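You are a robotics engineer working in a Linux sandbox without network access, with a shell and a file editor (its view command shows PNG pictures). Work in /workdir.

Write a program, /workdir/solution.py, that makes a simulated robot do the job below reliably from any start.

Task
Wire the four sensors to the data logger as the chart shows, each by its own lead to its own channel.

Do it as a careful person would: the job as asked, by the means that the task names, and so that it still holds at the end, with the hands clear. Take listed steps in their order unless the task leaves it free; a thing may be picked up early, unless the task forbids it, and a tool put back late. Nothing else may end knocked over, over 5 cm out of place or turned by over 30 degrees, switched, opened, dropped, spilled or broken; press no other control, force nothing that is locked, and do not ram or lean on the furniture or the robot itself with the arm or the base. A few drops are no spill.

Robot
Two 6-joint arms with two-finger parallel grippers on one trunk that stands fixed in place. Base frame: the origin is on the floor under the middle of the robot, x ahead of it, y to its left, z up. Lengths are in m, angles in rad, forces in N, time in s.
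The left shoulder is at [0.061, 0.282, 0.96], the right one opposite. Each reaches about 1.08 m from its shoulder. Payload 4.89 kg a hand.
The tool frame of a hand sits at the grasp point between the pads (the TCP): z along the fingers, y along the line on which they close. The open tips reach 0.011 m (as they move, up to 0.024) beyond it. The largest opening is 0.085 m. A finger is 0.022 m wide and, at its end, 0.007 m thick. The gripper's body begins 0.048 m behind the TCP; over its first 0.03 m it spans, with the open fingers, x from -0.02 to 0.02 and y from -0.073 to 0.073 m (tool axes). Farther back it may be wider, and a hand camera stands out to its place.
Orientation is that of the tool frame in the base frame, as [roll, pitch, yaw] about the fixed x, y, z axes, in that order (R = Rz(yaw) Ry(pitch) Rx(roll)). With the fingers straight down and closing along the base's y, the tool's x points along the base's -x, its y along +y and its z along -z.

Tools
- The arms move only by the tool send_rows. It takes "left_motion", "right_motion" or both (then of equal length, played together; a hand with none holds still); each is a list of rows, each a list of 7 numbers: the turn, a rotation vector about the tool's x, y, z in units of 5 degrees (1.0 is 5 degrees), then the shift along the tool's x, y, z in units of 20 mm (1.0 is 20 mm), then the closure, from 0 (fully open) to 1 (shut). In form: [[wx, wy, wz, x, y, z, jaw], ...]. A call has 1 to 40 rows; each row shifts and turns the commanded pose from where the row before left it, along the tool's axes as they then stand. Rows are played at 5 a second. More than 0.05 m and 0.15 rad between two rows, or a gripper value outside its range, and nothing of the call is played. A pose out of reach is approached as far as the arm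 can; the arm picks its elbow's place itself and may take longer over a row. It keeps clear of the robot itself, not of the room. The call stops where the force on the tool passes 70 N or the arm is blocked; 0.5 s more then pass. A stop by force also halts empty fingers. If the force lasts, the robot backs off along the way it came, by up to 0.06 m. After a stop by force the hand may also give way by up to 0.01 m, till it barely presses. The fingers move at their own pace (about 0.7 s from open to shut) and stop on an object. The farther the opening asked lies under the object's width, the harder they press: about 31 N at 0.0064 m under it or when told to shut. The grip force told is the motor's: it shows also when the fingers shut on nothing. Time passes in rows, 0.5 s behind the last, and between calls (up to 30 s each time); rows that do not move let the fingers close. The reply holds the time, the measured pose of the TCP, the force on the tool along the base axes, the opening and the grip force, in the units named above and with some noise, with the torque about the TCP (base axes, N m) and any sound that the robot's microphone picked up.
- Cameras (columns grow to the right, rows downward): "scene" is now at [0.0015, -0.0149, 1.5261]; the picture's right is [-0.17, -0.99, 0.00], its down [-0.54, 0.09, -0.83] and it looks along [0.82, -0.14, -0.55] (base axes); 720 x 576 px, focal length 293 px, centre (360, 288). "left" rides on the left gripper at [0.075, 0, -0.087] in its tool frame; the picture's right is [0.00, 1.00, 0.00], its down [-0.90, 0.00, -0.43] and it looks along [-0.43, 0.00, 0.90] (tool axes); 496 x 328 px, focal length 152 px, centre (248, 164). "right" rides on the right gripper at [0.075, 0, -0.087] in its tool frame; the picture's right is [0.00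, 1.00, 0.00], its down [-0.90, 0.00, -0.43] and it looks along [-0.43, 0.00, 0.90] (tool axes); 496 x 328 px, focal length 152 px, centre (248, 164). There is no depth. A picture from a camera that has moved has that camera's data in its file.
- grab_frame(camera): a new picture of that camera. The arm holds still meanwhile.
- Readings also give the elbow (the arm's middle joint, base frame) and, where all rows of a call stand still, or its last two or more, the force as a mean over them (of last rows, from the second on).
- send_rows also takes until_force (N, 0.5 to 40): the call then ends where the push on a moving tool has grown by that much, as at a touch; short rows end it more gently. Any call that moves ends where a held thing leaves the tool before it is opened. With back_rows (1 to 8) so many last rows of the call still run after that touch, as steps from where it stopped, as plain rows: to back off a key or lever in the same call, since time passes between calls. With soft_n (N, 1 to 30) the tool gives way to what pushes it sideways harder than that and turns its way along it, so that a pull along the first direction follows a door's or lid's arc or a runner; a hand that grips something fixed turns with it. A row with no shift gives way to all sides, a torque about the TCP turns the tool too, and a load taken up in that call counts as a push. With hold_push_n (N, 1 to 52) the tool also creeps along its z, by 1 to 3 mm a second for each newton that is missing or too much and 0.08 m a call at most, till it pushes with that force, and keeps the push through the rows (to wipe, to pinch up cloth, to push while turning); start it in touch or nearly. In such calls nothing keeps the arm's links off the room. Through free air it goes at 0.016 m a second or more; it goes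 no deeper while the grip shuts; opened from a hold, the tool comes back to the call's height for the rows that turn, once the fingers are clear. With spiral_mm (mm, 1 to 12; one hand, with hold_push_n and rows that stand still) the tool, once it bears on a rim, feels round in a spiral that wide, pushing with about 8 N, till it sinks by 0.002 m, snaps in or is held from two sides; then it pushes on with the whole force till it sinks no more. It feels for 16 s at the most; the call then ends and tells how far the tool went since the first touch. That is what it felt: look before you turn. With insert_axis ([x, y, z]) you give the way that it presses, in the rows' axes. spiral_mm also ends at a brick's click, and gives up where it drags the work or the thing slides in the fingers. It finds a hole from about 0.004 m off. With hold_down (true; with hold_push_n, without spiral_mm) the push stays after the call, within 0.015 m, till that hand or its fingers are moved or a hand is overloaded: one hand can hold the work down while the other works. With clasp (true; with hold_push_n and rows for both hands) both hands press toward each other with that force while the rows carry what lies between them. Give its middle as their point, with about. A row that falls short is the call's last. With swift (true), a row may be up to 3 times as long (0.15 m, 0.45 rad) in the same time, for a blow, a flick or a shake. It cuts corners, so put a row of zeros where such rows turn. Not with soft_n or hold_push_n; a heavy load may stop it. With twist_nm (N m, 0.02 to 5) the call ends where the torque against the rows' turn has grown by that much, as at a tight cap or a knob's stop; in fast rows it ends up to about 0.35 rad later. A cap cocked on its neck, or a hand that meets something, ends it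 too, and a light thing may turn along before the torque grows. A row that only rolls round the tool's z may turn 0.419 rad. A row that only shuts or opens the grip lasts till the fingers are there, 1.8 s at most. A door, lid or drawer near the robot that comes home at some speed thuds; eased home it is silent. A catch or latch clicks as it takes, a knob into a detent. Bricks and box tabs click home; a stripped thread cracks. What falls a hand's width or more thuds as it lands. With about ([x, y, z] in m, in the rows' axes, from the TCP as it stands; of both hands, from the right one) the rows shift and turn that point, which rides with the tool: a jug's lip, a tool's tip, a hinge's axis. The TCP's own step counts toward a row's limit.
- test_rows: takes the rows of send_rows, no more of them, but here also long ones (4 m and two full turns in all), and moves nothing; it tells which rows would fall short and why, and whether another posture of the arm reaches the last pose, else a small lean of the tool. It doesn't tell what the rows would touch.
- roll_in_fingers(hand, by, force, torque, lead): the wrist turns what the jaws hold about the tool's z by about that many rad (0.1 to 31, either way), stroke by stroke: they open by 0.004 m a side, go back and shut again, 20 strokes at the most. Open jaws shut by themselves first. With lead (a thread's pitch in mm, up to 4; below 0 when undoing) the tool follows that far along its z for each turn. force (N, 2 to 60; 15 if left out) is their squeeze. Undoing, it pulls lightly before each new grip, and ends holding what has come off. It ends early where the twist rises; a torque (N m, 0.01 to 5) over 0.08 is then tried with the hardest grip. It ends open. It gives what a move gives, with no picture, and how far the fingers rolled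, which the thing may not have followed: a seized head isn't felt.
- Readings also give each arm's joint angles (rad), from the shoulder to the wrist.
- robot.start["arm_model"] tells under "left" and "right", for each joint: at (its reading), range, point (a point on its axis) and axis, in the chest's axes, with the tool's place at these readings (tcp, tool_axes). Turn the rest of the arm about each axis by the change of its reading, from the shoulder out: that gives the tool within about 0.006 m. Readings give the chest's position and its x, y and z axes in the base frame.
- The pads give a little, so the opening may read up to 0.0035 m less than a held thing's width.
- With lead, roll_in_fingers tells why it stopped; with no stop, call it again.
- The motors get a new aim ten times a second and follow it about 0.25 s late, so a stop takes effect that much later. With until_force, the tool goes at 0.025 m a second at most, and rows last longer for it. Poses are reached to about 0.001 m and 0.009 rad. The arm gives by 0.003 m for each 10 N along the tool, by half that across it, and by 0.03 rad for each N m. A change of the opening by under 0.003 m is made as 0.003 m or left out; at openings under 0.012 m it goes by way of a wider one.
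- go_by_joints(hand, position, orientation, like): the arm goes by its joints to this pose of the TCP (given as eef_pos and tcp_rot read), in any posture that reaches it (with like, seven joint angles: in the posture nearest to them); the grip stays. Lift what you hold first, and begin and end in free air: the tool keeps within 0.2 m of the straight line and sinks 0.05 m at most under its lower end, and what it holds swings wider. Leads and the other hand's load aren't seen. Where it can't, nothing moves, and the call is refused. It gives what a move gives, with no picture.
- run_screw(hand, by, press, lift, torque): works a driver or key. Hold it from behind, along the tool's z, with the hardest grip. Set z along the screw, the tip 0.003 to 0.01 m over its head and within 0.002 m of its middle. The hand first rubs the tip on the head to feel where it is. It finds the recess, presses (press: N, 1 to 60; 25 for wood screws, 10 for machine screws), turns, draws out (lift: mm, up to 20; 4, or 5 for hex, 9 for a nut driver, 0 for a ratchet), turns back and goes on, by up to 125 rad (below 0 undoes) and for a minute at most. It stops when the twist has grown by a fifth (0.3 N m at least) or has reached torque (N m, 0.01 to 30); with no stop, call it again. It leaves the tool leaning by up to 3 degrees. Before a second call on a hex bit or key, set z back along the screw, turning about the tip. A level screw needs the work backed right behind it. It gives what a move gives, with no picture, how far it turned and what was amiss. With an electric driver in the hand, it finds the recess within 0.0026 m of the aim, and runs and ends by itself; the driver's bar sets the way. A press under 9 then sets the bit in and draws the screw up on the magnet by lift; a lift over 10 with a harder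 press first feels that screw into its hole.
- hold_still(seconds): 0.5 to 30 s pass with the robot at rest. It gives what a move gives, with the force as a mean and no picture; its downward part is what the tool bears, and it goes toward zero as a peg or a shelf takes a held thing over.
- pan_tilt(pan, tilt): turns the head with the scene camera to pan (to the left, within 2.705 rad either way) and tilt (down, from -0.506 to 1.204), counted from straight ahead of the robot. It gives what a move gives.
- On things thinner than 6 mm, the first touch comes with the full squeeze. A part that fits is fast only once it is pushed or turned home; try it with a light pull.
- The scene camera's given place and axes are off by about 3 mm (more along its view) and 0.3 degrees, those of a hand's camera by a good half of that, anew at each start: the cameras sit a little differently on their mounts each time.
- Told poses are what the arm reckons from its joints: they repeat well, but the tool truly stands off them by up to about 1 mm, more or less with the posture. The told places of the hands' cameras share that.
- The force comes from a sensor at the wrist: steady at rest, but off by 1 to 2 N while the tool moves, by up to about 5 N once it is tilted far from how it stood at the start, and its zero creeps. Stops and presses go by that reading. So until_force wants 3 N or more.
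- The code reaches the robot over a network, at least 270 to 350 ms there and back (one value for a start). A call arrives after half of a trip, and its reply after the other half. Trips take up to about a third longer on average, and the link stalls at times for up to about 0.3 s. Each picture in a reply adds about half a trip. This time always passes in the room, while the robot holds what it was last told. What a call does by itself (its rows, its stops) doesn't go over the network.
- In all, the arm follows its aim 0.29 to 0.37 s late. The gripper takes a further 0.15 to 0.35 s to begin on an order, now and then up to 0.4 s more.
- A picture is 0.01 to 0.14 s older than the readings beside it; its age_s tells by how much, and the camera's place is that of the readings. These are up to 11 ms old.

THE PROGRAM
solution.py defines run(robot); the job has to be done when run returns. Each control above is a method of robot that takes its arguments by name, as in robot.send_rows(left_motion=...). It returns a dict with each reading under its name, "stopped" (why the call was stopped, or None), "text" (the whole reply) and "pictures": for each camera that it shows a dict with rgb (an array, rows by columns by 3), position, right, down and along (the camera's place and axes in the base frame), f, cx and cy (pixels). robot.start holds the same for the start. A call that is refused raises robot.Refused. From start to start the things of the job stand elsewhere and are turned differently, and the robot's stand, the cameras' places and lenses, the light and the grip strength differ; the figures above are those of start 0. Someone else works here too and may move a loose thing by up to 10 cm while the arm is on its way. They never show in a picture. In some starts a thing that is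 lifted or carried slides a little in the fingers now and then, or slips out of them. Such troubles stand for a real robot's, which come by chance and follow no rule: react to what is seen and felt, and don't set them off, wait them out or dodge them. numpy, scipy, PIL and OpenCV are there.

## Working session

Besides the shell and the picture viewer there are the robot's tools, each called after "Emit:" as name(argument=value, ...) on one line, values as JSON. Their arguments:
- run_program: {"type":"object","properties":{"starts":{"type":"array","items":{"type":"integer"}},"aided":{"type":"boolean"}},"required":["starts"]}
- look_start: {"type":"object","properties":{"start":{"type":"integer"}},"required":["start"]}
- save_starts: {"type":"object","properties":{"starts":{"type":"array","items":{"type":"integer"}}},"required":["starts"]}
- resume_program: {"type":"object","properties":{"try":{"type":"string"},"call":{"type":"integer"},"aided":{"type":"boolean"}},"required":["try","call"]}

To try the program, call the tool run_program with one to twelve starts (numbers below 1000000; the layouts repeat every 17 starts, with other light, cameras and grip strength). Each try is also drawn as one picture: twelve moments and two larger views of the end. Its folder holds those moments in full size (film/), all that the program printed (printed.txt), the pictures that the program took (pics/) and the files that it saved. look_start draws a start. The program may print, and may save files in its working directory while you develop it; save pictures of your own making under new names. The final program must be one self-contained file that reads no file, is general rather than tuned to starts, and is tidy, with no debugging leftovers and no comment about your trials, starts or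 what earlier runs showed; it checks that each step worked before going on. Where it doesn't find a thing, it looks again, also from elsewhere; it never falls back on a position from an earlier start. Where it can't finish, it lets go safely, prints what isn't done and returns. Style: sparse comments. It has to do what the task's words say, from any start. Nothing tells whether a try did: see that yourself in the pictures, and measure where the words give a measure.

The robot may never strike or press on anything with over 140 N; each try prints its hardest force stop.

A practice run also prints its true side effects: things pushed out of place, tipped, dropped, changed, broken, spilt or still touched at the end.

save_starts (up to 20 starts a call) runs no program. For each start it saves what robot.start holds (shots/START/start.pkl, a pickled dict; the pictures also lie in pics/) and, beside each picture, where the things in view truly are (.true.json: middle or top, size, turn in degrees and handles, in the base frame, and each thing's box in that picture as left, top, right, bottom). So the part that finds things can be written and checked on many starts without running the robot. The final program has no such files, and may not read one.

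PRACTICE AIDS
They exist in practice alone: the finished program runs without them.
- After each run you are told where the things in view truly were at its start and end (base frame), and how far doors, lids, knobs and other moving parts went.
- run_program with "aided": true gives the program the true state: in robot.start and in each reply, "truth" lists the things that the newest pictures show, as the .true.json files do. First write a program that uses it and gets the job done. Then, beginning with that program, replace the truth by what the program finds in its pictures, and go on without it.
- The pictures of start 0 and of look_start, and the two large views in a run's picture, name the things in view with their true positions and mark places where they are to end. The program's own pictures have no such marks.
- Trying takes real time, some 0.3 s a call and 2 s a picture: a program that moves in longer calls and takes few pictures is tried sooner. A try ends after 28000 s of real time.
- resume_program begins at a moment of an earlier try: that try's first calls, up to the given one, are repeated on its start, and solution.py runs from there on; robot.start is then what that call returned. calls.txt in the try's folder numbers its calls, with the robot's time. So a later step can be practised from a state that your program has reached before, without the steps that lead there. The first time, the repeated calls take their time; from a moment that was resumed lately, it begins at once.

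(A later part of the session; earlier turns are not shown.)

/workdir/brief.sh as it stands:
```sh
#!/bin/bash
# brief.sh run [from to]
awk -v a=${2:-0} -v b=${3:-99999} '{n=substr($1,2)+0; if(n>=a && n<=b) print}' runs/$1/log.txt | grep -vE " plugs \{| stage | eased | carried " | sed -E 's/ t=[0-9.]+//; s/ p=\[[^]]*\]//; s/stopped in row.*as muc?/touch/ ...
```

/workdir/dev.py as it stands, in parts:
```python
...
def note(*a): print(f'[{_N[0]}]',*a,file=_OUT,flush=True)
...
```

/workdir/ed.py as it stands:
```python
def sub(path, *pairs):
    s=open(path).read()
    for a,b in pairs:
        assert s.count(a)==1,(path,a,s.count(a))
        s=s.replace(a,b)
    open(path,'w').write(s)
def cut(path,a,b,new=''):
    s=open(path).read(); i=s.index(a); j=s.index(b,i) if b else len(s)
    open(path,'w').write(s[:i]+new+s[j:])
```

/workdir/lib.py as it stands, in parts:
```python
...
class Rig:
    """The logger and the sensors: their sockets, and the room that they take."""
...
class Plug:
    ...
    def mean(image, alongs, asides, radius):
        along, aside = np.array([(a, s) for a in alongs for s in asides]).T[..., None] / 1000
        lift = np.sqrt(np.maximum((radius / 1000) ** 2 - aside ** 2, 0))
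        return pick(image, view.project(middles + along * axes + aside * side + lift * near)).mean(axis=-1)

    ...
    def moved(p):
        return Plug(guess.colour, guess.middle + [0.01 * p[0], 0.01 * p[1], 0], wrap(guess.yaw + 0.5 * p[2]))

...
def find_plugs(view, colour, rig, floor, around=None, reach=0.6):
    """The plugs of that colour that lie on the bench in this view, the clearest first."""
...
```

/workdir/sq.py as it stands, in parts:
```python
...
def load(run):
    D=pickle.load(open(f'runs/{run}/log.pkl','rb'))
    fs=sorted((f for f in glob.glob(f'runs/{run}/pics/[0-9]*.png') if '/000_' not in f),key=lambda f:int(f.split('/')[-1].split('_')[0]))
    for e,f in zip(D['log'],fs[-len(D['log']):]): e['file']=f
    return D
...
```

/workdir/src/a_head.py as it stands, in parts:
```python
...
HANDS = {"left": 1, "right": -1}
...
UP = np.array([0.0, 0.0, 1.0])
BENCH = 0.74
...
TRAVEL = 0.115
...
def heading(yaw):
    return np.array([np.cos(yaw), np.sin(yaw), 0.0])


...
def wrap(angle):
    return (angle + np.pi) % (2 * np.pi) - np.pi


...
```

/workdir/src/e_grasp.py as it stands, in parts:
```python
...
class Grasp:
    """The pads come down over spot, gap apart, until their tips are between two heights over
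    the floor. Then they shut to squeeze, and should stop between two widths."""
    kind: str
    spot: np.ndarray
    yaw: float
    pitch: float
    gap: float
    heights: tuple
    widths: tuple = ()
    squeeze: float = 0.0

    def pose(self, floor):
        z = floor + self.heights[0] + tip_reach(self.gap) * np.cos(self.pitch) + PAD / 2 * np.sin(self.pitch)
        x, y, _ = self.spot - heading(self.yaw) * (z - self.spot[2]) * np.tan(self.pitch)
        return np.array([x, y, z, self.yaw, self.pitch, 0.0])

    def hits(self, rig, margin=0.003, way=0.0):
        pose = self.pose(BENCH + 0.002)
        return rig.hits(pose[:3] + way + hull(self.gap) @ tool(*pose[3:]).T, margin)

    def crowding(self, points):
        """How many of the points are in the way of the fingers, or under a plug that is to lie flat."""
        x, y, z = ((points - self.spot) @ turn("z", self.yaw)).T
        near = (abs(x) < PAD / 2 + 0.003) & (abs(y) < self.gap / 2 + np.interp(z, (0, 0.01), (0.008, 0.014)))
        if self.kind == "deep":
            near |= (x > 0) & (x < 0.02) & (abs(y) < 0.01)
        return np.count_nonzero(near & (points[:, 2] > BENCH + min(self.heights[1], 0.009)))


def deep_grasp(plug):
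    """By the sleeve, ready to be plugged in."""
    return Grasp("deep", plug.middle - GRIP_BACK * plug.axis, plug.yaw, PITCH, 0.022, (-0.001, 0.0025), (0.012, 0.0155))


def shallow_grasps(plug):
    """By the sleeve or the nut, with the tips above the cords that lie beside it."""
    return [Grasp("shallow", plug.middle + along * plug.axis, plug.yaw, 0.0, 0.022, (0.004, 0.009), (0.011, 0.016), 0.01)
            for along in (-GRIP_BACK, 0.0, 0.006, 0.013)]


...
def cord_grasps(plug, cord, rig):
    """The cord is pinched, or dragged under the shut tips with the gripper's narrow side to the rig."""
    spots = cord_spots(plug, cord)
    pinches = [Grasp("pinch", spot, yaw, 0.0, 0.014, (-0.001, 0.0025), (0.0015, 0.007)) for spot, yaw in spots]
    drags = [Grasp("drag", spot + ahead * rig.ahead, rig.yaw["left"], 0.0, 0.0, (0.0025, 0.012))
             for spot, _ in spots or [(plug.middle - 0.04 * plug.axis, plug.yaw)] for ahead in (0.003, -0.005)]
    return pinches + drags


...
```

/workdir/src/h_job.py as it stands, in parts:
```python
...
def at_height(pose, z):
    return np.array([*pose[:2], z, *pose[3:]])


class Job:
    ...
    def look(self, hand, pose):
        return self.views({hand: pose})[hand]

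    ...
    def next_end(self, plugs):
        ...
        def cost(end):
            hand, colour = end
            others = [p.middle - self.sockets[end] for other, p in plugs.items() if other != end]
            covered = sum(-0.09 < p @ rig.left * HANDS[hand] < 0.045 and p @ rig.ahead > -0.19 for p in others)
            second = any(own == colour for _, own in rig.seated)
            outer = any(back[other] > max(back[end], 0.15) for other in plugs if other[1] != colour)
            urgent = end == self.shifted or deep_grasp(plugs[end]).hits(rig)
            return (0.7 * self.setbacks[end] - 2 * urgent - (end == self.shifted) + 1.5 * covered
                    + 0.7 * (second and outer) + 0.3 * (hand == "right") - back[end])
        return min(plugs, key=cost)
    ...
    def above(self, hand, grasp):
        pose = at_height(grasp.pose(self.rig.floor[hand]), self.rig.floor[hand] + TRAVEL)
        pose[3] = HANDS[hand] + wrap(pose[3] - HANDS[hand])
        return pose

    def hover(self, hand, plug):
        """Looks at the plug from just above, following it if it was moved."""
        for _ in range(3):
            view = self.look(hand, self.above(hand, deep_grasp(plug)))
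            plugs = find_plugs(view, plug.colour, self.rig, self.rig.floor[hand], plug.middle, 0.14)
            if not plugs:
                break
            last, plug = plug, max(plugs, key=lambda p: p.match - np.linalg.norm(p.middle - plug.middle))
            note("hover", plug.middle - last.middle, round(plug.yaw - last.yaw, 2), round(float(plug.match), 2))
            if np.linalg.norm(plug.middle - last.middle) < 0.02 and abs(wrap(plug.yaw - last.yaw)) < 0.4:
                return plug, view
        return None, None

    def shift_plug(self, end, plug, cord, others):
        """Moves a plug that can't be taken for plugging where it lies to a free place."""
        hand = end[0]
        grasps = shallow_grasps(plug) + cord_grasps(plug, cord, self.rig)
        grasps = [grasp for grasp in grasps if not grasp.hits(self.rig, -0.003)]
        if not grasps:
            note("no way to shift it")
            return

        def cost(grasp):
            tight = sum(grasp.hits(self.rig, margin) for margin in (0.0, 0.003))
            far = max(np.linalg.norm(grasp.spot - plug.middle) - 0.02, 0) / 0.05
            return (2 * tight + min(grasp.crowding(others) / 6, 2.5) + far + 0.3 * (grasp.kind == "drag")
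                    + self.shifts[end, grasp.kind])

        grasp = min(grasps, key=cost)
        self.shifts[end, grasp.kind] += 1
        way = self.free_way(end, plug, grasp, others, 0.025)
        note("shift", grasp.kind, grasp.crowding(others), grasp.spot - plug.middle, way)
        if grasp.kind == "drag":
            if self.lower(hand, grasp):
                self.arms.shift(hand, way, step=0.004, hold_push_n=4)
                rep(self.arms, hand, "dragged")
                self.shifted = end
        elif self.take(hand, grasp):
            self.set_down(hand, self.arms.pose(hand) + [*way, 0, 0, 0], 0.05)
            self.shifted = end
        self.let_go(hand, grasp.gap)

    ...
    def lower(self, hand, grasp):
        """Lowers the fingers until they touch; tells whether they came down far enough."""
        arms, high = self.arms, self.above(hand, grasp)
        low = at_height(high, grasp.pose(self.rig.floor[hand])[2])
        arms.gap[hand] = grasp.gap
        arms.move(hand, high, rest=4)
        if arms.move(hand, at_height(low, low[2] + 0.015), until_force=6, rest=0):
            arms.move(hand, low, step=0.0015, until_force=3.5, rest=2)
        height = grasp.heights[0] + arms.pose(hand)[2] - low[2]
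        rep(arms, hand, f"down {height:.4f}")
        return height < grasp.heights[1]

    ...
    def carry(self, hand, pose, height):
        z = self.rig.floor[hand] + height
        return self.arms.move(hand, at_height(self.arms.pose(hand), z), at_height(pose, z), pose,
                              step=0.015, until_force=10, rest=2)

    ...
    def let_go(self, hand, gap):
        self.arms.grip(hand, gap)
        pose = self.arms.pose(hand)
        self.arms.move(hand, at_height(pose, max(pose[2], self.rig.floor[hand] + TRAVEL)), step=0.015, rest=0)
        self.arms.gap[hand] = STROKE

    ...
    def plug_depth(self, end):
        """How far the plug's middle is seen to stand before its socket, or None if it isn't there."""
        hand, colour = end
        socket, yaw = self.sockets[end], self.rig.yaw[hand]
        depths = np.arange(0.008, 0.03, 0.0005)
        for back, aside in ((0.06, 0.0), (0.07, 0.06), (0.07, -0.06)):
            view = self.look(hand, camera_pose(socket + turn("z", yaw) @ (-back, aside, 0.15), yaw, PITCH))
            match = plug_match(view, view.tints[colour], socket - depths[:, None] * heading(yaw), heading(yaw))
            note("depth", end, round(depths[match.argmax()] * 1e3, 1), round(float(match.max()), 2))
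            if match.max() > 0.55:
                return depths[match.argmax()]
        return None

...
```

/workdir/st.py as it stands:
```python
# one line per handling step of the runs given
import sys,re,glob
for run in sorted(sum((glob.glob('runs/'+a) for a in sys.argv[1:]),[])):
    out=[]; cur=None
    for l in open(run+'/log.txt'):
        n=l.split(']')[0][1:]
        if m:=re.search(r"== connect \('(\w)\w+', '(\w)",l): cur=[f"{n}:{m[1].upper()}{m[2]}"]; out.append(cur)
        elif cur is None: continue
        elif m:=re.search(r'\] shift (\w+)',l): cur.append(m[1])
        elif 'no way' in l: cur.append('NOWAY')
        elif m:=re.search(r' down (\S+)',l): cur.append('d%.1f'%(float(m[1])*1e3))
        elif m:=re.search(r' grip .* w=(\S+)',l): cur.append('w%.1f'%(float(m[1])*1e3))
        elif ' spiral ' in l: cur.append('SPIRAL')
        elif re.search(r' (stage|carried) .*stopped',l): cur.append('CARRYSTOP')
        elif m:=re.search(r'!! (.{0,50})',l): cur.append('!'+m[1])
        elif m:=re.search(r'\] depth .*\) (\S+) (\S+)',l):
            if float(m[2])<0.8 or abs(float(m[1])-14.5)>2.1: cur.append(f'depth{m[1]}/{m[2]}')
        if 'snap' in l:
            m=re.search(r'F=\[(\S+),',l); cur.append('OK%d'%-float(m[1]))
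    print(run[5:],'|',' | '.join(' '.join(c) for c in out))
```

View /workdir/v/a.png

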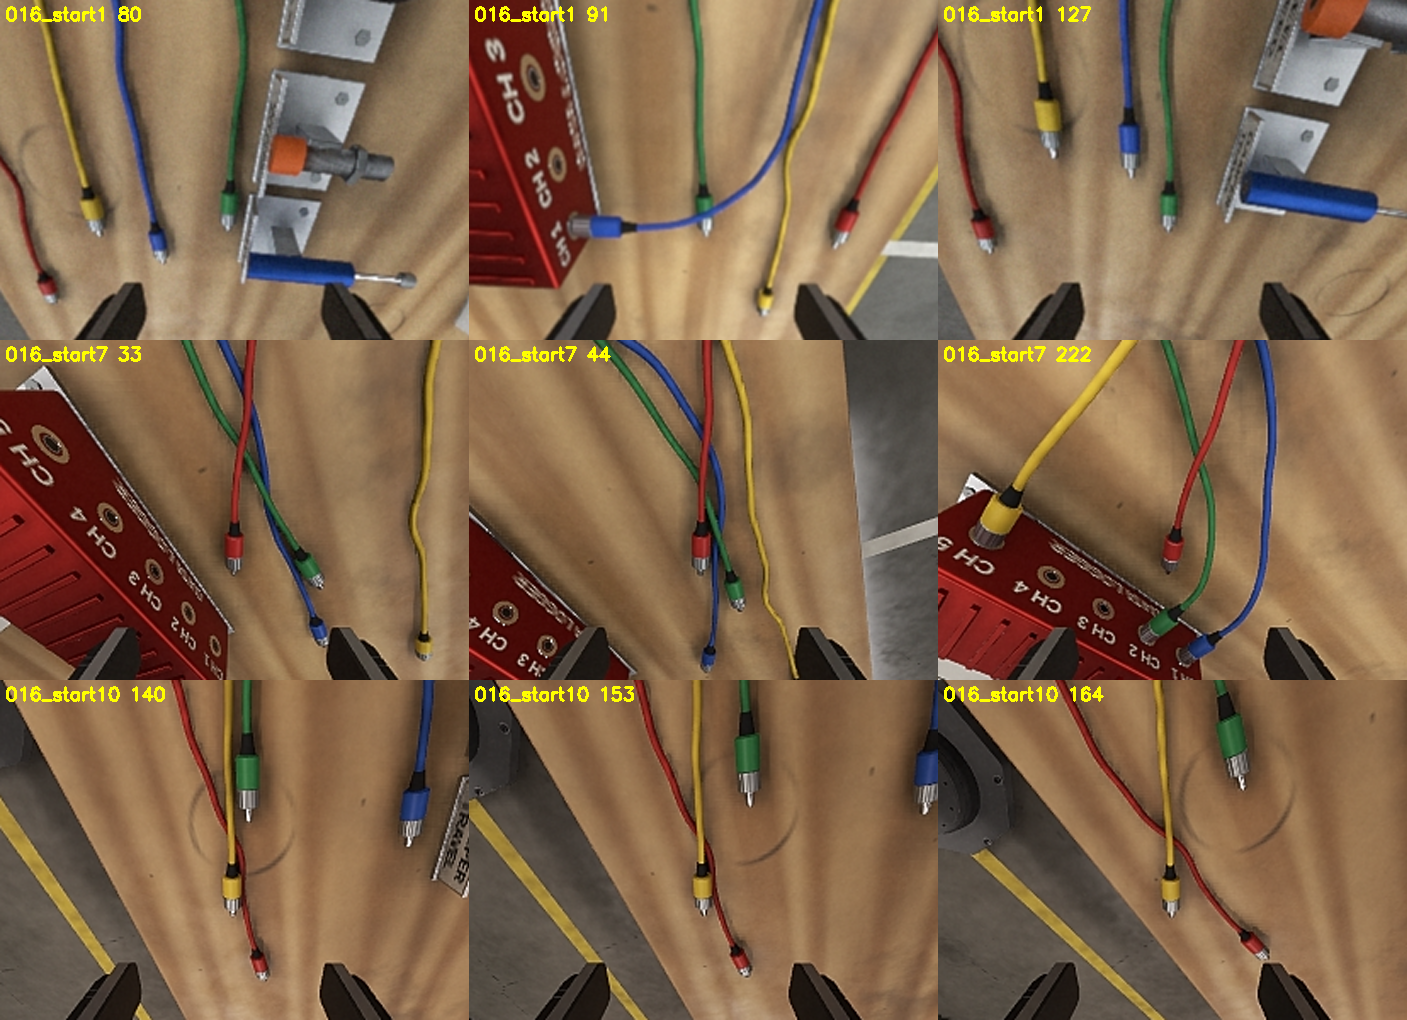

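```bash
cd /workdir; python3 - <<'E'
from sq import *
import re
rows=[]
for run in sorted(glob.glob('runs/01[2-6]_*')):
    try: D=pickle.load(open(run+'/log.pkl','rb'))
    except Exception: continue
    rig=Rig(D['rows']['left'],D['rows']['right'])
    hand=None; kind=None; d={}
    for l in open(run+'/log.txt'):
        if m:=re.search(r"== connect \('(\w+)'",l): hand=m[1]; kind='deep'
        elif m:=re.search(r'\] shift (\w+)',l): kind=m[1]
        elif (m:=re.search(r' down (\S+)',l)) and kind=='deep': d.setdefault(hand,[]).append(float(m[1]))
    for h,v in d.items(): rows.append((np.median(v)*1e3,(np.median(v)+rig.floor[h]-BENCH)*1e3,np.ptp(v)*1e3,h=='left'))
r=np.array(rows); np.set_printoptions(precision=1,suppress=True,linewidth=200)
for side in (1,0):
    q=r[r[:,3]==side]; print('floor',q[:,0].min(),q[:,0].max(),q[:,0].std(),'bench',q[:,1].min(),q[:,1].max(),q[:,1].mean(),q[:,1].std(),'ptp',q[:,2].max())
E
```

```text
floor 0.9 2.0 0.2835489375751565 bench 0.03586367427499404 1.32377136048889 0.5157689998540494 0.3028529463139229 ptp 0.6000000000000001
floor -0.9499999999999998 1.8 0.6924368202226107 bench 0.17354425009130647 1.9395510917602499 0.7081555399696626 0.48124898070152805 ptp 1.3
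```

```bash
cd /workdir; python3 - <<'E'
from ed import *
sub('src/e_grasp.py',
 ('''    the floor. Then they shut''','''    the bench. Then they shut'''),
 ('''    def pose(self, floor):
        z = floor + self''','''    def pose(self):
        z = BENCH + self'''),
 ('''        pose = self.pose(BENCH + 0.002)
        return rig.hits(pose[:3] + way + hull''','''        pose = self.pose()
        return rig.hits(pose[:3] + way + 0.002 * UP + hull'''),
 ('PITCH, 0.022, (-0.001, 0.0025), (0.012, 0.0155))','PITCH, 0.022, (-0.0015, 0.003), (0.012, 0.0155))'),
 ('0.022, (0.004, 0.009), (0.011, 0.016), 0.01)','0.022, (0.0035, 0.009), (0.011, 0.016), 0.01)'),
 ('0.014, (-0.001, 0.0025), (0.0015, 0.007))','0.014, (-0.0015, 0.003), (0.0015, 0.007))'),
 ('BENCH + min(self.heights[1], 0.009)))','BENCH + min(self.heights[1] - 0.001, 0.009)))'),
)
sub('src/h_job.py',
 ('at_height(grasp.pose(self.rig.floor[hand]), self.rig.floor[hand] + TRAVEL)','at_height(grasp.pose(), BENCH + TRAVEL)'),
 ('grasp.pose(self.rig.floor[hand])[2]','grasp.pose()[2]'),
 ('z = self.rig.floor[hand] + height','z = BENCH + height'),
 ('max(pose[2], self.rig.floor[hand] + TRAVEL)','max(pose[2], BENCH + TRAVEL)'),
 ('min(grasp.crowding(others) / 6, 2.5)','np.log(1 + grasp.crowding(others) / 4)'),
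 ('''            covered = sum(-0.09 < p @ rig.left * HANDS[hand] < 0.045 and p @ rig.ahead > -0.19 for p in others)
''','''            covered = sum(np.interp(-p @ rig.ahead, (0.1, 0.19, 0.2), (3.0, 1.5, 0.0))
                          for p in others if -0.09 < p @ rig.left * HANDS[hand] < 0.045)
'''),
 ('+ 1.5 * covered\n','+ covered\n'),
 ('((0.06, 0.0), (0.07, 0.06), (0.07, -0.06))','((0.085, 0.0), (0.085, 0.06), (0.085, -0.06))'),
)
cut('src/h_job.py','    def hover(self','    def shift_plug','''    def hover(self, hand, plug):
        """Looks at the plug from just above: from aside where it is hidden, and anew where it was moved."""
        for aside in (0.0, 0.0, 0.05, -0.05):
            pose = self.above(hand, deep_grasp(plug))
            view = self.look(hand, pose + [*(aside * heading(plug.yaw + np.pi / 2)), 0, 0, 0])
            if plugs := find_plugs(view, plug.colour, self.rig, self.rig.floor[hand], plug.middle, 0.14):
                last, plug = plug, max(plugs, key=lambda p: p.match - np.linalg.norm(p.middle - plug.middle))
                note("hover", plug.middle - last.middle, round(plug.yaw - last.yaw, 2), round(float(plug.match), 2))
                if np.linalg.norm(plug.middle - last.middle) < 0.02 and abs(wrap(plug.yaw - last.yaw)) < 0.4:
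                    return plug, view
        return None, None

''')
E
./mk.sh; grep -n "floor" src/*.py | cut -c1-150
```

```text
src/c_rig.py:91:        self.floor = {hand: row[:, 2].mean() - SOCKET_HEIGHT for hand, row in self.sockets.items()}
src/d_plug.py:70:def find_plugs(view, colour, rig, floor, around=None, reach=0.6):
src/d_plug.py:74:    grid = np.stack(np.meshgrid(around[0] + steps, around[1] + steps, [floor + PLUG_RADIUS], indexing="ij"), -1)[:, :, 0]
src/h_job.py:128:            seen = [p for hand, view in views.items() for p in find_plugs(view, colour, rig, rig.floor[hand])]
src/h_job.py:197:            if plugs := find_plugs(view, plug.colour, self.rig, self.rig.floor[hand], plug.middle, 0.14):
```

Emit:
run_program(starts=[30,17,20,22,23,25,28,29,32], aided=true)

```text
start 30: the program ran to its end; ended at 708 s after 295 calls; force stops 0; side effects: none; picture: runs/017_start30/film.png
truly, at the start (base frame, m): green lead middle [0.772, 0.097, 0.744]; green plug middle [0.708, 0.41, 0.747], turned 9.0 degrees; green plug middle [0.821, -0.216, 0.747], turned 178.0 degrees; yellow lead middle [0.727, -0.038, 0.743]; yellow plug middle [0.706, 0.281, 0.747], turned -170.0 degrees; yellow plug middle [0.731, -0.358, 0.747], turned 178.0 degrees; blue lead middle [0.814, -0.083, 0.743]; blue plug middle [0.817, 0.237, 0.747], turned 0.0 degrees; blue plug middle [0.811, -0.404, 0.747], turned 177.0 degrees; red lead middle [0.779, 0.072, 0.744]; red plug middle [0.78, 0.393, 0.747], turned 3.0 degrees; red plug middle [0.77, -0.249, 0.747], turned 180.0 degrees
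truly, at the end (base frame, m): green lead middle [0.711, 0.006, 0.757]; green plug middle [0.836, 0.193, 0.788], turned 42.0 degrees; green plug middle [0.834, -0.056, 0.788], turned -86.0 degrees; yellow lead middle [0.678, -0.026, 0.756]; yellow plug middle [0.834, 0.077, 0.788], turned -100.0 degrees; yellow plug middle [0.835, -0.137, 0.788], turned 131.0 degrees; blue lead middle [0.722, -0.003, 0.756]; blue plug middle [0.836, 0.232, 0.787], turned -17.0 degrees; blue plug middle [0.835, -0.219, 0.788], turned -92.0 degrees; red lead middle [0.734, -0.049, 0.763]; red plug middle [0.835, 0.154, 0.789], turned -3.0 degrees; red plug middle [0.834, -0.301, 0.788], turned -92.0 degrees
OIL PRESSURE: green lead to CH 2
THROTTLE: yellow lead to CH 5
WHEEL SPEED: blue lead to CH 1
DAMPER TRAVEL: red lead to CH 3
seated 8 setbacks 5

start 17: the program ran to its end; ended at 652 s after 284 calls; force stops 0; side effects: none; picture: runs/017_start17/film.png
truly, at the start (base frame, m): green lead middle [0.832, -0.101, 0.743]; green plug middle [0.825, 0.22, 0.747], turned 7.0 degrees; green plug middle [0.835, -0.421, 0.747], turned -179.0 degrees; yellow lead middle [0.758, -0.012, 0.743]; yellow plug middle [0.722, 0.305, 0.747], turned -173.0 degrees; yellow plug middle [0.803, -0.329, 0.747], turned -172.0 degrees; blue lead middle [0.805, -0.026, 0.746]; blue plug middle [0.845, 0.293, 0.747], turned 177.0 degrees; blue plug middle [0.759, -0.345, 0.747], turned -10.0 degrees; red lead middle [0.695, -0.102, 0.743]; red plug middle [0.718, 0.218, 0.747], turned 175.0 degrees; red plug middle [0.671, -0.422, 0.747], turned 176.0 degrees
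truly, at the end (base frame, m): green lead middle [0.743, -0.041, 0.764]; green plug middle [0.835, 0.143, 0.787], turned -81.0 degrees; green plug middle [0.835, -0.105, 0.788], turned -89.0 degrees; yellow lead middle [0.747, -0.085, 0.76]; yellow plug middle [0.836, 0.027, 0.788], turned -93.0 degrees; yellow plug middle [0.835, -0.187, 0.788], turned 113.0 degrees; blue lead middle [0.745, -0.037, 0.759]; blue plug middle [0.835, 0.183, 0.788], turned 95.0 degrees; blue plug middle [0.836, -0.269, 0.788], turned 89.0 degrees; red lead middle [0.716, -0.123, 0.762]; red plug middle [0.835, 0.104, 0.788], turned -108.0 degrees; red plug middle [0.834, -0.351, 0.788], turned 91.0 degrees
OIL PRESSURE: green lead to CH 2
THROTTLE: yellow lead to CH 5
WHEEL SPEED: blue lead to CH 1
DAMPER TRAVEL: red lead to CH 3
seated 8 setbacks 4

start 20: the program ran to its end; ended at 960 s after 443 calls; force stops 0; side effects: none; picture: runs/017_start20/film.png
truly, at the start (base frame, m): green lead middle [0.843, -0.017, 0.744]; green plug middle [0.8, 0.298, 0.747], turned 6.0 degrees; green plug middle [0.87, -0.334, 0.747], turned -173.0 degrees; yellow lead middle [0.815, -0.161, 0.743]; yellow plug middle [0.77, 0.153, 0.747], turned 19.0 degrees; yellow plug middle [0.826, -0.481, 0.747], turned -178.0 degrees; blue lead middle [0.873, -0.092, 0.744]; blue plug middle [0.829, 0.223, 0.747], turned 11.0 degrees; blue plug middle [0.893, -0.409, 0.747], turned -174.0 degrees; red lead middle [0.735, -0.134, 0.743]; red plug middle [0.73, 0.187, 0.747], turned -180.0 degrees; red plug middle [0.74, -0.455, 0.747], turned -179.0 degrees
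truly, at the end (base frame, m): green lead middle [0.845, 0.084, 0.776]; green plug middle [0.965, 0.327, 0.753], turned 149.0 degrees; green plug middle [0.886, -0.105, 0.788], turned -84.0 degrees; yellow lead middle [0.732, -0.078, 0.757]; yellow plug middle [0.886, 0.027, 0.788], turned 114.0 degrees; yellow plug middle [0.884, -0.187, 0.788], turned 89.0 degrees; blue lead middle [0.78, -0.055, 0.758]; blue plug middle [0.885, 0.182, 0.788], turned -89.0 degrees; blue plug middle [0.885, -0.269, 0.787], turned 98.0 degrees; red lead middle [0.769, -0.123, 0.758]; red plug middle [0.884, 0.104, 0.787], turned -36.0 degrees; red plug middle [0.886, -0.351, 0.788], turned -91.0 degrees
OIL PRESSURE: green lead to CH 2
THROTTLE: yellow lead to CH 5
WHEEL SPEED: blue lead to CH 1
DAMPER TRAVEL: red lead to CH 3
seated 7 setbacks 19

start 22: the program ran to its end; ended at 696 s after 303 calls; force stops 0; side effects: none; picture: runs/017_start22/film.png
truly, at the start (base frame, m): green lead middle [0.827, 0.106, 0.744]; green plug middle [0.909, 0.415, 0.747], turned 168.0 degrees; green plug middle [0.778, -0.206, 0.747], turned 1.0 degrees; yellow lead middle [0.838, 0.034, 0.743]; yellow plug middle [0.78, 0.344, 0.747], turned 4.0 degrees; yellow plug middle [0.878, -0.272, 0.747], turned -11.0 degrees; blue lead middle [0.853, -0.011, 0.744]; blue plug middle [0.868, 0.308, 0.747], turned 2.0 degrees; blue plug middle [0.815, -0.328, 0.747], turned 177.0 degrees; red lead middle [0.721, 0.068, 0.743]; red plug middle [0.741, 0.388, 0.747], turned 176.0 degrees; red plug middle [0.7, -0.252, 0.747], turned 176.0 degrees
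truly, at the end (base frame, m): green lead middle [0.77, 0.113, 0.767]; green plug middle [0.886, 0.244, 0.788], turned 92.0 degrees; green plug middle [0.884, -0.006, 0.788], turned -88.0 degrees; yellow lead middle [0.782, 0.015, 0.762]; yellow plug middle [0.884, 0.127, 0.788], turned 86.0 degrees; yellow plug middle [0.884, -0.088, 0.788], turned -113.0 degrees; blue lead middle [0.775, 0.05, 0.757]; blue plug middle [0.886, 0.283, 0.788], turned -84.0 degrees; blue plug middle [0.885, -0.169, 0.788], turned -98.0 degrees; red lead middle [0.768, -0.021, 0.759]; red plug middle [0.885, 0.204, 0.788], turned 42.0 degrees; red plug middle [0.886, -0.251, 0.788], turned -97.0 degrees
OIL PRESSURE: green lead to CH 2
THROTTLE: yellow lead to CH 5
WHEEL SPEED: blue lead to CH 1
DAMPER TRAVEL: red lead to CH 3
seated 8 setbacks 5

start 23: the program ran to its end; ended at 711 s after 306 calls; force stops 0; side effects: none; picture: runs/017_start23/film.png
truly, at the start (base frame, m): green lead middle [0.69, -0.052, 0.743]; green plug middle [0.698, 0.269, 0.747], turned 178.0 degrees; green plug middle [0.683, -0.373, 0.747], turned 178.0 degrees; yellow lead middle [0.798, -0.085, 0.744]; yellow plug middle [0.801, 0.232, 0.747], turned -171.0 degrees; yellow plug middle [0.774, -0.403, 0.747], turned -13.0 degrees; blue lead middle [0.801, -0.206, 0.747]; blue plug middle [0.787, 0.115, 0.747], turned -1.0 degrees; blue plug middle [0.823, -0.527, 0.747], turned -176.0 degrees; red lead middle [0.668, -0.228, 0.743]; red plug middle [0.677, 0.092, 0.747], turned 178.0 degrees; red plug middle [0.659, -0.549, 0.747], turned 178.0 degrees
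truly, at the end (base frame, m): green lead middle [0.679, -0.089, 0.758]; green plug middle [0.835, 0.043, 0.787], turned -22.0 degrees; green plug middle [0.836, -0.205, 0.788], turned -94.0 degrees; yellow lead middle [0.726, -0.112, 0.764]; yellow plug middle [0.836, -0.073, 0.788], turned 126.0 degrees; yellow plug middle [0.834, -0.287, 0.788], turned 90.0 degrees; blue lead middle [0.72, -0.143, 0.76]; blue plug middle [0.835, 0.082, 0.787], turned -96.0 degrees; blue plug middle [0.836, -0.369, 0.788], turned -89.0 degrees; red lead middle [0.718, -0.218, 0.763]; red plug middle [0.836, 0.005, 0.788], turned -20.0 degrees; red plug middle [0.836, -0.451, 0.788], turned -89.0 degrees
OIL PRESSURE: green lead to CH 2
THROTTLE: yellow lead to CH 5
WHEEL SPEED: blue lead to CH 1
DAMPER TRAVEL: red lead to CH 3
seated 8 setbacks 5

start 25: the program ran to its end; ended at 626 s after 259 calls; force stops 0; side effects: none; picture: runs/017_start25/film.png
truly, at the start (base frame, m): green lead middle [0.797, 0.012, 0.743]; green plug middle [0.815, 0.332, 0.747], turned 176.0 degrees; green plug middle [0.78, -0.307, 0.747], turned -178.0 degrees; yellow lead middle [0.756, -0.167, 0.746]; yellow plug middle [0.762, 0.118, 0.747], turned 145.0 degrees; yellow plug middle [0.83, -0.466, 0.747], turned -1.0 degrees; blue lead middle [0.875, -0.099, 0.743]; blue plug middle [0.862, 0.222, 0.747], turned 3.0 degrees; blue plug middle [0.889, -0.419, 0.747], turned 180.0 degrees; red lead middle [0.708, -0.047, 0.743]; red plug middle [0.738, 0.273, 0.747], turned 174.0 degrees; red plug middle [0.678, -0.366, 0.747], turned 174.0 degrees
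truly, at the end (base frame, m): green lead middle [0.734, 0.024, 0.758]; green plug middle [0.885, 0.144, 0.788], turned 59.0 degrees; green plug middle [0.886, -0.105, 0.788], turned -95.0 degrees; yellow lead middle [0.733, -0.116, 0.758]; yellow plug middle [0.886, 0.027, 0.788], turned 85.0 degrees; yellow plug middle [0.885, -0.187, 0.788], turned 90.0 degrees; blue lead middle [0.768, -0.043, 0.759]; blue plug middle [0.886, 0.183, 0.788], turned -34.0 degrees; blue plug middle [0.886, -0.269, 0.788], turned -90.0 degrees; red lead middle [0.767, -0.119, 0.765]; red plug middle [0.885, 0.105, 0.788], turned 95.0 degrees; red plug middle [0.885, -0.351, 0.788], turned -89.0 degrees
OIL PRESSURE: green lead to CH 2
THROTTLE: yellow lead to CH 5
WHEEL SPEED: blue lead to CH 1
DAMPER TRAVEL: red lead to CH 3
seated 8 setbacks 2

start 28: the program ran to its end; ended at 721 s after 303 calls; force stops 0; side effects: none; picture: runs/017_start28/film.png
truly, at the start (base frame, m): green lead middle [0.799, -0.066, 0.743]; green plug middle [0.812, 0.254, 0.747], turned 177.0 degrees; green plug middle [0.789, -0.385, 0.747], turned 178.0 degrees; yellow lead middle [0.845, -0.196, 0.745]; yellow plug middle [0.838, 0.124, 0.747], turned 2.0 degrees; yellow plug middle [0.86, -0.515, 0.747], turned -173.0 degrees; blue lead middle [0.815, -0.084, 0.744]; blue plug middle [0.758, 0.23, 0.747], turned 8.0 degrees; blue plug middle [0.868, -0.4, 0.747], turned -173.0 degrees; red lead middle [0.737, -0.205, 0.743]; red plug middle [0.715, 0.115, 0.747], turned -177.0 degrees; red plug middle [0.759, -0.525, 0.747], turned -176.0 degrees
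truly, at the end (base frame, m): green lead middle [0.786, -0.039, 0.758]; green plug middle [0.886, 0.094, 0.788], turned -93.0 degrees; green plug middle [0.886, -0.155, 0.788], turned 101.0 degrees; yellow lead middle [0.793, -0.18, 0.763]; yellow plug middle [0.884, -0.023, 0.788], turned -90.0 degrees; yellow plug middle [0.885, -0.238, 0.788], turned 83.0 degrees; blue lead middle [0.78, -0.111, 0.759]; blue plug middle [0.885, 0.133, 0.788], turned -89.0 degrees; blue plug middle [0.884, -0.319, 0.787], turned 120.0 degrees; red lead middle [0.768, -0.165, 0.762]; red plug middle [0.886, 0.055, 0.788], turned 88.0 degrees; red plug middle [0.885, -0.4, 0.788], turned 102.0 degrees; channel chart middle [1.128, -0.26, 0.873], turned -75.0 degrees
OIL PRESSURE: green lead to CH 2
THROTTLE: yellow lead to CH 5
WHEEL SPEED: blue lead to CH 1
DAMPER TRAVEL: red lead to CH 3
seated 8 setbacks 5

start 29: the program ran to its end; ended at 647 s after 273 calls; force stops 0; side effects: none; picture: runs/017_start29/film.png
truly, at the start (base frame, m): green lead middle [0.833, -0.005, 0.743]; green plug middle [0.849, 0.315, 0.747], turned 177.0 degrees; green plug middle [0.819, -0.326, 0.747], turned 177.0 degrees; yellow lead middle [0.65, -0.004, 0.743]; yellow plug middle [0.654, 0.317, 0.747], turned 178.0 degrees; yellow plug middle [0.645, -0.325, 0.747], turned 177.0 degrees; blue lead middle [0.804, -0.105, 0.743]; blue plug middle [0.8, 0.215, 0.747], turned 1.0 degrees; blue plug middle [0.809, -0.426, 0.747], turned 178.0 degrees; red lead middle [0.683, -0.135, 0.743]; red plug middle [0.676, 0.185, 0.747], turned -179.0 degrees; red plug middle [0.691, -0.456, 0.747], turned -179.0 degrees
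truly, at the end (base frame, m): green lead middle [0.774, 0.069, 0.765]; green plug middle [0.835, 0.144, 0.788], turned 84.0 degrees; green plug middle [0.835, -0.105, 0.788], turned -70.0 degrees; yellow lead middle [0.675, -0.081, 0.759]; yellow plug middle [0.836, 0.027, 0.788], turned -17.0 degrees; yellow plug middle [0.835, -0.187, 0.788], turned -90.0 degrees; blue lead middle [0.721, -0.043, 0.76]; blue plug middle [0.835, 0.183, 0.787], turned -176.0 degrees; blue plug middle [0.835, -0.269, 0.788], turned -72.0 degrees; red lead middle [0.718, -0.119, 0.76]; red plug middle [0.836, 0.105, 0.788], turned -5.0 degrees; red plug middle [0.835, -0.351, 0.788], turned -86.0 degrees
OIL PRESSURE: green lead to CH 2
THROTTLE: yellow lead to CH 5
WHEEL SPEED: blue lead to CH 1
DAMPER TRAVEL: red lead to CH 3
seated 8 setbacks 3

start 32: the program ran to its end; ended at 704 s after 313 calls; force stops 0; side effects: none; picture: runs/017_start32/film.png
truly, at the start (base frame, m): green lead middle [0.871, -0.079, 0.743]; green plug middle [0.875, 0.241, 0.747], turned 73.0 degrees; green plug middle [0.874, -0.399, 0.747], turned -173.0 degrees; yellow lead middle [0.839, 0.029, 0.744]; yellow plug middle [0.789, 0.345, 0.747], turned -172.0 degrees; yellow plug middle [0.888, -0.287, 0.747], turned 4.0 degrees; blue lead middle [0.757, 0.067, 0.743]; blue plug middle [0.694, 0.382, 0.747], turned 12.0 degrees; blue plug middle [0.821, -0.247, 0.747], turned -171.0 degrees; red lead middle [0.685, -0.01, 0.743]; red plug middle [0.677, 0.31, 0.747], turned -179.0 degrees; red plug middle [0.694, -0.331, 0.747], turned -179.0 degrees
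truly, at the end (base frame, m): green lead middle [0.756, 0.031, 0.761]; green plug middle [0.886, 0.194, 0.788], turned 36.0 degrees; green plug middle [0.885, -0.056, 0.788], turned -88.0 degrees; yellow lead middle [0.755, 0.016, 0.762]; yellow plug middle [0.885, 0.077, 0.788], turned 88.0 degrees; yellow plug middle [0.885, -0.138, 0.788], turned -86.0 degrees; blue lead middle [0.766, 0.005, 0.763]; blue plug middle [0.884, 0.232, 0.788], turned 83.0 degrees; blue plug middle [0.885, -0.219, 0.788], turned 85.0 degrees; red lead middle [0.767, -0.068, 0.763]; red plug middle [0.886, 0.154, 0.788], turned 72.0 degrees; red plug middle [0.885, -0.301, 0.788], turned -86.0 degrees
OIL PRESSURE: green lead to CH 2
THROTTLE: yellow lead to CH 5
WHEEL SPEED: blue lead to CH 1
DAMPER TRAVEL: red lead to CH 3
seated 8 setbacks 6
```

```bash
cd /workdir; cat > s.sh <<'E'
#!/bin/bash
python3 st.py "$@" | sed -E 's/ d[0-9.-]+ w1[34]\.[0-9] OK/ OK/g; s/hand out of reach, approached as far as the a? ?/OOR/g; s/ w1[34]\.[0-9]//g; s/!stopped in row [0-9]+ \((left|right) hand\): the held thing left ?/!LEFT/g'
E
chmod +x s.sh; ./s.sh '017*'; python3 sq.py 017_start20 0 460; python3 -c "
import cv2; im=cv2.imread('/workdir/v/seq.png'); print(im.shape); cv2.imwrite('/workdir/v/seq.png',im[:175*6])"
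```

```text
017_start17 | 29:Lg shallow d4.5 | 42:Lg OK16 | 67:Ry drag d4.9 | 78:Ry OK10 | 101:Rg drag d4.7 | 112:Rg OK11 | 136:Lr drag d5.0 | 147:Lr OK10 | 171:Lb OK14 | 195:Ly OK14 depth12.0/0.94 | 219:Rb OK11 | 244:Rr OK13 depth12.0/0.85
017_start20 | 29:Rg drag d6.0 | 40:Rg shallow d5.6 | 53:Rg OK17 | 79:Rb shallow d3.4 | 92:Rb OK9 | 115:Lr OK11 | 138:Ly OK19 | 164:Lb drag d5.0 | 175:Lb drag d5.0 | 186:Lb shallow d3.0 | 199:Lb OK10 | 222:Rr OK16 | 247:Ry OK9 | 273:Lg !left OOR!left OOR!left OOR| 287:Lg !left OOR!left OOR!left OOR| 298:Lg !left OOR!left OOR!left OOR!left OOR| 312:Lg !left OOR!left OOR!left OOR| 326:Lg !left OOR!left OOR| 340:Lg !left OOR!left OOR!left OOR| 354:Lg !left OOR!left OOR!left OOR| 368:Lg !left OOR!left OOR| 379:Lg !left OOR!left OOR!left OOR!left OOR| 393:Lg !left OOR!left OOR!left OOR| 404:Lg !left OOR!left OOR!left OOR!left OOR| 418:Lg !left OOR!left OOR!left OOR| 432:Lg !left OOR!left OOR!left OOR
017_start22 | 41:Lb drag d7.8 | 52:Lb shallow d4.3 | 65:Ry shallow d17.9 | 75:Ry drag d5.4 | 86:Ry OK11 | 110:Lr OK11 | 134:Lg OK11 | 158:Ly OK11 | 181:Rg drag d5.2 | 192:Rg OK11 | 216:Rb OK10 | 239:Rr OK10 | 262:Lb OK9
017_start23 | 29:Lb drag d5.7 | 40:Lb OK17 | 65:Lr shallow d5.2 | 79:Lr OK16 | 104:Lg OK12 depth12.0/0.95 | 128:Ly OK13 | 152:Rg shallow d2.5 | 165:Rg OK18 | 191:Ry shallow d4.8 | 205:Ry OK12 | 228:Rb pinch d0.7 w2.8 | 242:Rb OK15 | 266:Rr OK15
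017_start25 | 29:Ly OK9 | 52:Lb shallow d3.3 | 65:Lb OK14 | 89:Lr OK19 | 114:Lg OK13 | 138:Rg OK18 | 163:Rb drag d4.9 | 174:Rb OK10 | 197:Rr OK10 | 220:Ry OK11 depth12.0/0.95
017_start28 | 31:Ly drag d5.1 | 42:Ly pinch d0.8 w2.9 | 56:Rb drag d5.4 | 67:Rb OK16 | 91:Rg OK12 | 115:Rr OK15 | 139:Ry OK11 | 162:Lr pinch d0.9 w2.9 | 176:Lr OK10 | 199:Ly shallow d3.1 | 212:Ly OK11 | 236:Lb OK14 | 261:Lg OK17 depth12.0/0.82
017_start29 | 29:Rg drag d5.6 | 40:Rg shallow d4.1 | 53:Rg OK14 | 78:Lb drag d4.9 | 89:Lb OK12 | 114:Ly OK19 | 139:Lr OK10 | 162:Ry OK9 | 185:Lg OK11 | 209:Rb OK11 | 233:Rr OK14
017_start30 | 29:Lb drag d4.9 | 40:Lb OK16 | 65:Rg drag d5.1 | 76:Rg pinch d4.1 | 86:Ly drag d5.0 | 97:Ly OK12 | 122:Lg OK19 | 148:Lr OK13 | 172:Ry OK10 | 196:Rg drag d5.3 | 207:Rg OK17 | 231:Rb OK15 | 255:Rr OK13
017_start32 | 35:Lg drag d5.0 | 46:Lg OK13 | 70:Ry drag d5.2 | 81:Ry pinch d4.7 | 91:Rg drag d5.2 | 102:Rg OK15 | 127:Ry drag d5.2 | 138:Ry OK10 | 162:Lr pinch d0.5 w2.7 | 176:Lr OK16 | 200:Lb OK11 | 224:Ly OK15 | 249:Rb OK12 | 273:Rr OK15
(2112, 1320, 3)
```

View /workdir/v/seq.png

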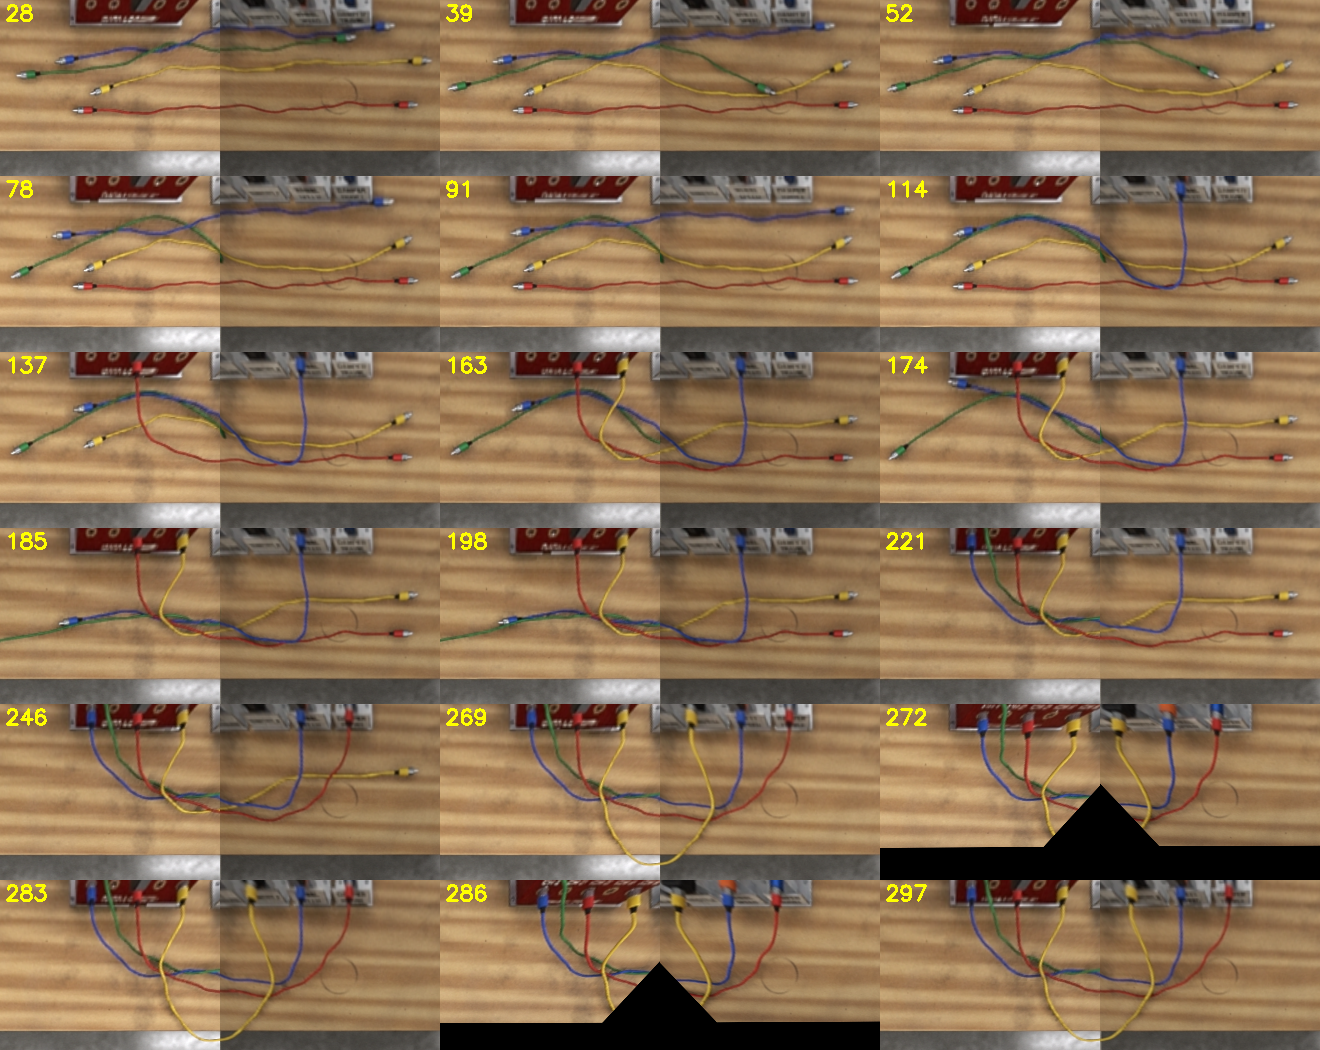

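```bash
cd /workdir; ./brief.sh 017_start20 164 221 | head -60; python3 - <<'E'
from sq import *
D=load('017_start20'); ims=[]
L=[e for e in D['log'] if e['hand']=='left' and 186<=e['n']<=275]
print([(e['n'],e['tags'][2:4]) for e in L])
for n in (188,201,208,218,220,271):
    e=min(L,key=lambda e:abs(e['n']-n)); im=cv2.imread(e['file']); cv2.putText(im,str(e['n']),(5,20),0,0.6,(0,255,255),2); ims.append(im)
cv2.imwrite('v/a.png',np.vstack([np.hstack(ims[:3]),np.hstack(ims[3:])]))
E
```

```text
[164] plugs (4,4)
[164] == connect left blue 0 [0.8391 0.1919 0.7461] 1.86
[166] hover [ 0.0007 -0.0002 0. ] 0.03 0.99
[166] deep True 46 False
[166] shift drag 27 [ 0.0141 -0.0336 -0.0031] [-0.0416 -0.0172 0. ]
[169] down 0.0050 F=[-0.2,0.6,1.6] w=0.0 touch
[170] dragged F=[1.5,0.9,2.5] w=0.0
[175] plugs (4,4)
[175] == connect left blue 1 [0.886 0.1992 0.7461] 1.29
[177] hover [-0.0005 -0.0004 0. ] 0.07 0.96
[177] deep True 0 False
[177] shift drag 0 [-0.013 -0.035 -0.0031] [-0.12 0. 0. ]
[180] down 0.0050 F=[-0.5,-0.3,1.7] w=0.0 touch
[181] dragged F=[1.3,0.5,3.6] w=0.0
[186] plugs (4,4)
[186] == connect left blue 2 [0.762 0.2179 0.7461] 1.74
[188] hover [ 0.0015 -0.0006 0. ] 0.01 0.98
[188] deep False 106 False
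[188] shift shallow 29 [ 0.0011 -0.0059 0. ] [0.025 0. 0. ]
[191] down 0.0030 F=[-0.1,0.2,0.2] w=0.0224
[192] grip F=[-6.8,0.4,13.2] w=0.0148
[199] plugs (4,4)
[199] == connect left blue 3 [0.7646 0.2197 0.7461] 1.73
[201] hover [ 0.0004 -0.0016 0. ] 0.01 0.97
[201] deep False 137 False
[204] down 0.0004 F=[-0.4,-0.3,1.1] w=0.0224 touch
[206] grip F=[-1.8,-0.2,8.2] w=0.014
[208] truth - held [-1.8 -0.9 1. ] 89 -92.0
[210] touch [-3.4 -0.7 0.2 0.5 10.0 ] F=[1.1,-1.1,-1.1] w=0.014 touch
[211] push [-3.2 -0.6 0.4 -1.4 5.0 ] F=[-4.0,-2.2,0.7] w=0.014
[212] push [-2.3 -0.8 0.3 3.0 3.0 ] F=[-8.4,0.3,3.3] w=0.0135
[213] push [ 0.6 -0.7 0.2 0.9 -0.9 ] F=[-10.6,-0.3,2.1] w=0.0135
[214] push [ 2.3 -0.7 0.2 0.9 -3.9 ] F=[-10.6,-0.8,0.9] w=0.0135 heard: snap
[219] depth left blue 13.0 0.9
[(188, ['look', 'hover']), (198, ['wire', 'run']), (201, ['look', 'hover']), (208, ['plug_in', 'connect']), (219, ['look', 'plug_depth']), (221, ['wire', 'run']), (246, ['wire', 'run']), (269, ['wire', 'run']), (272, ['wire', 'run']), (275, ['look', 'hover'])]
```

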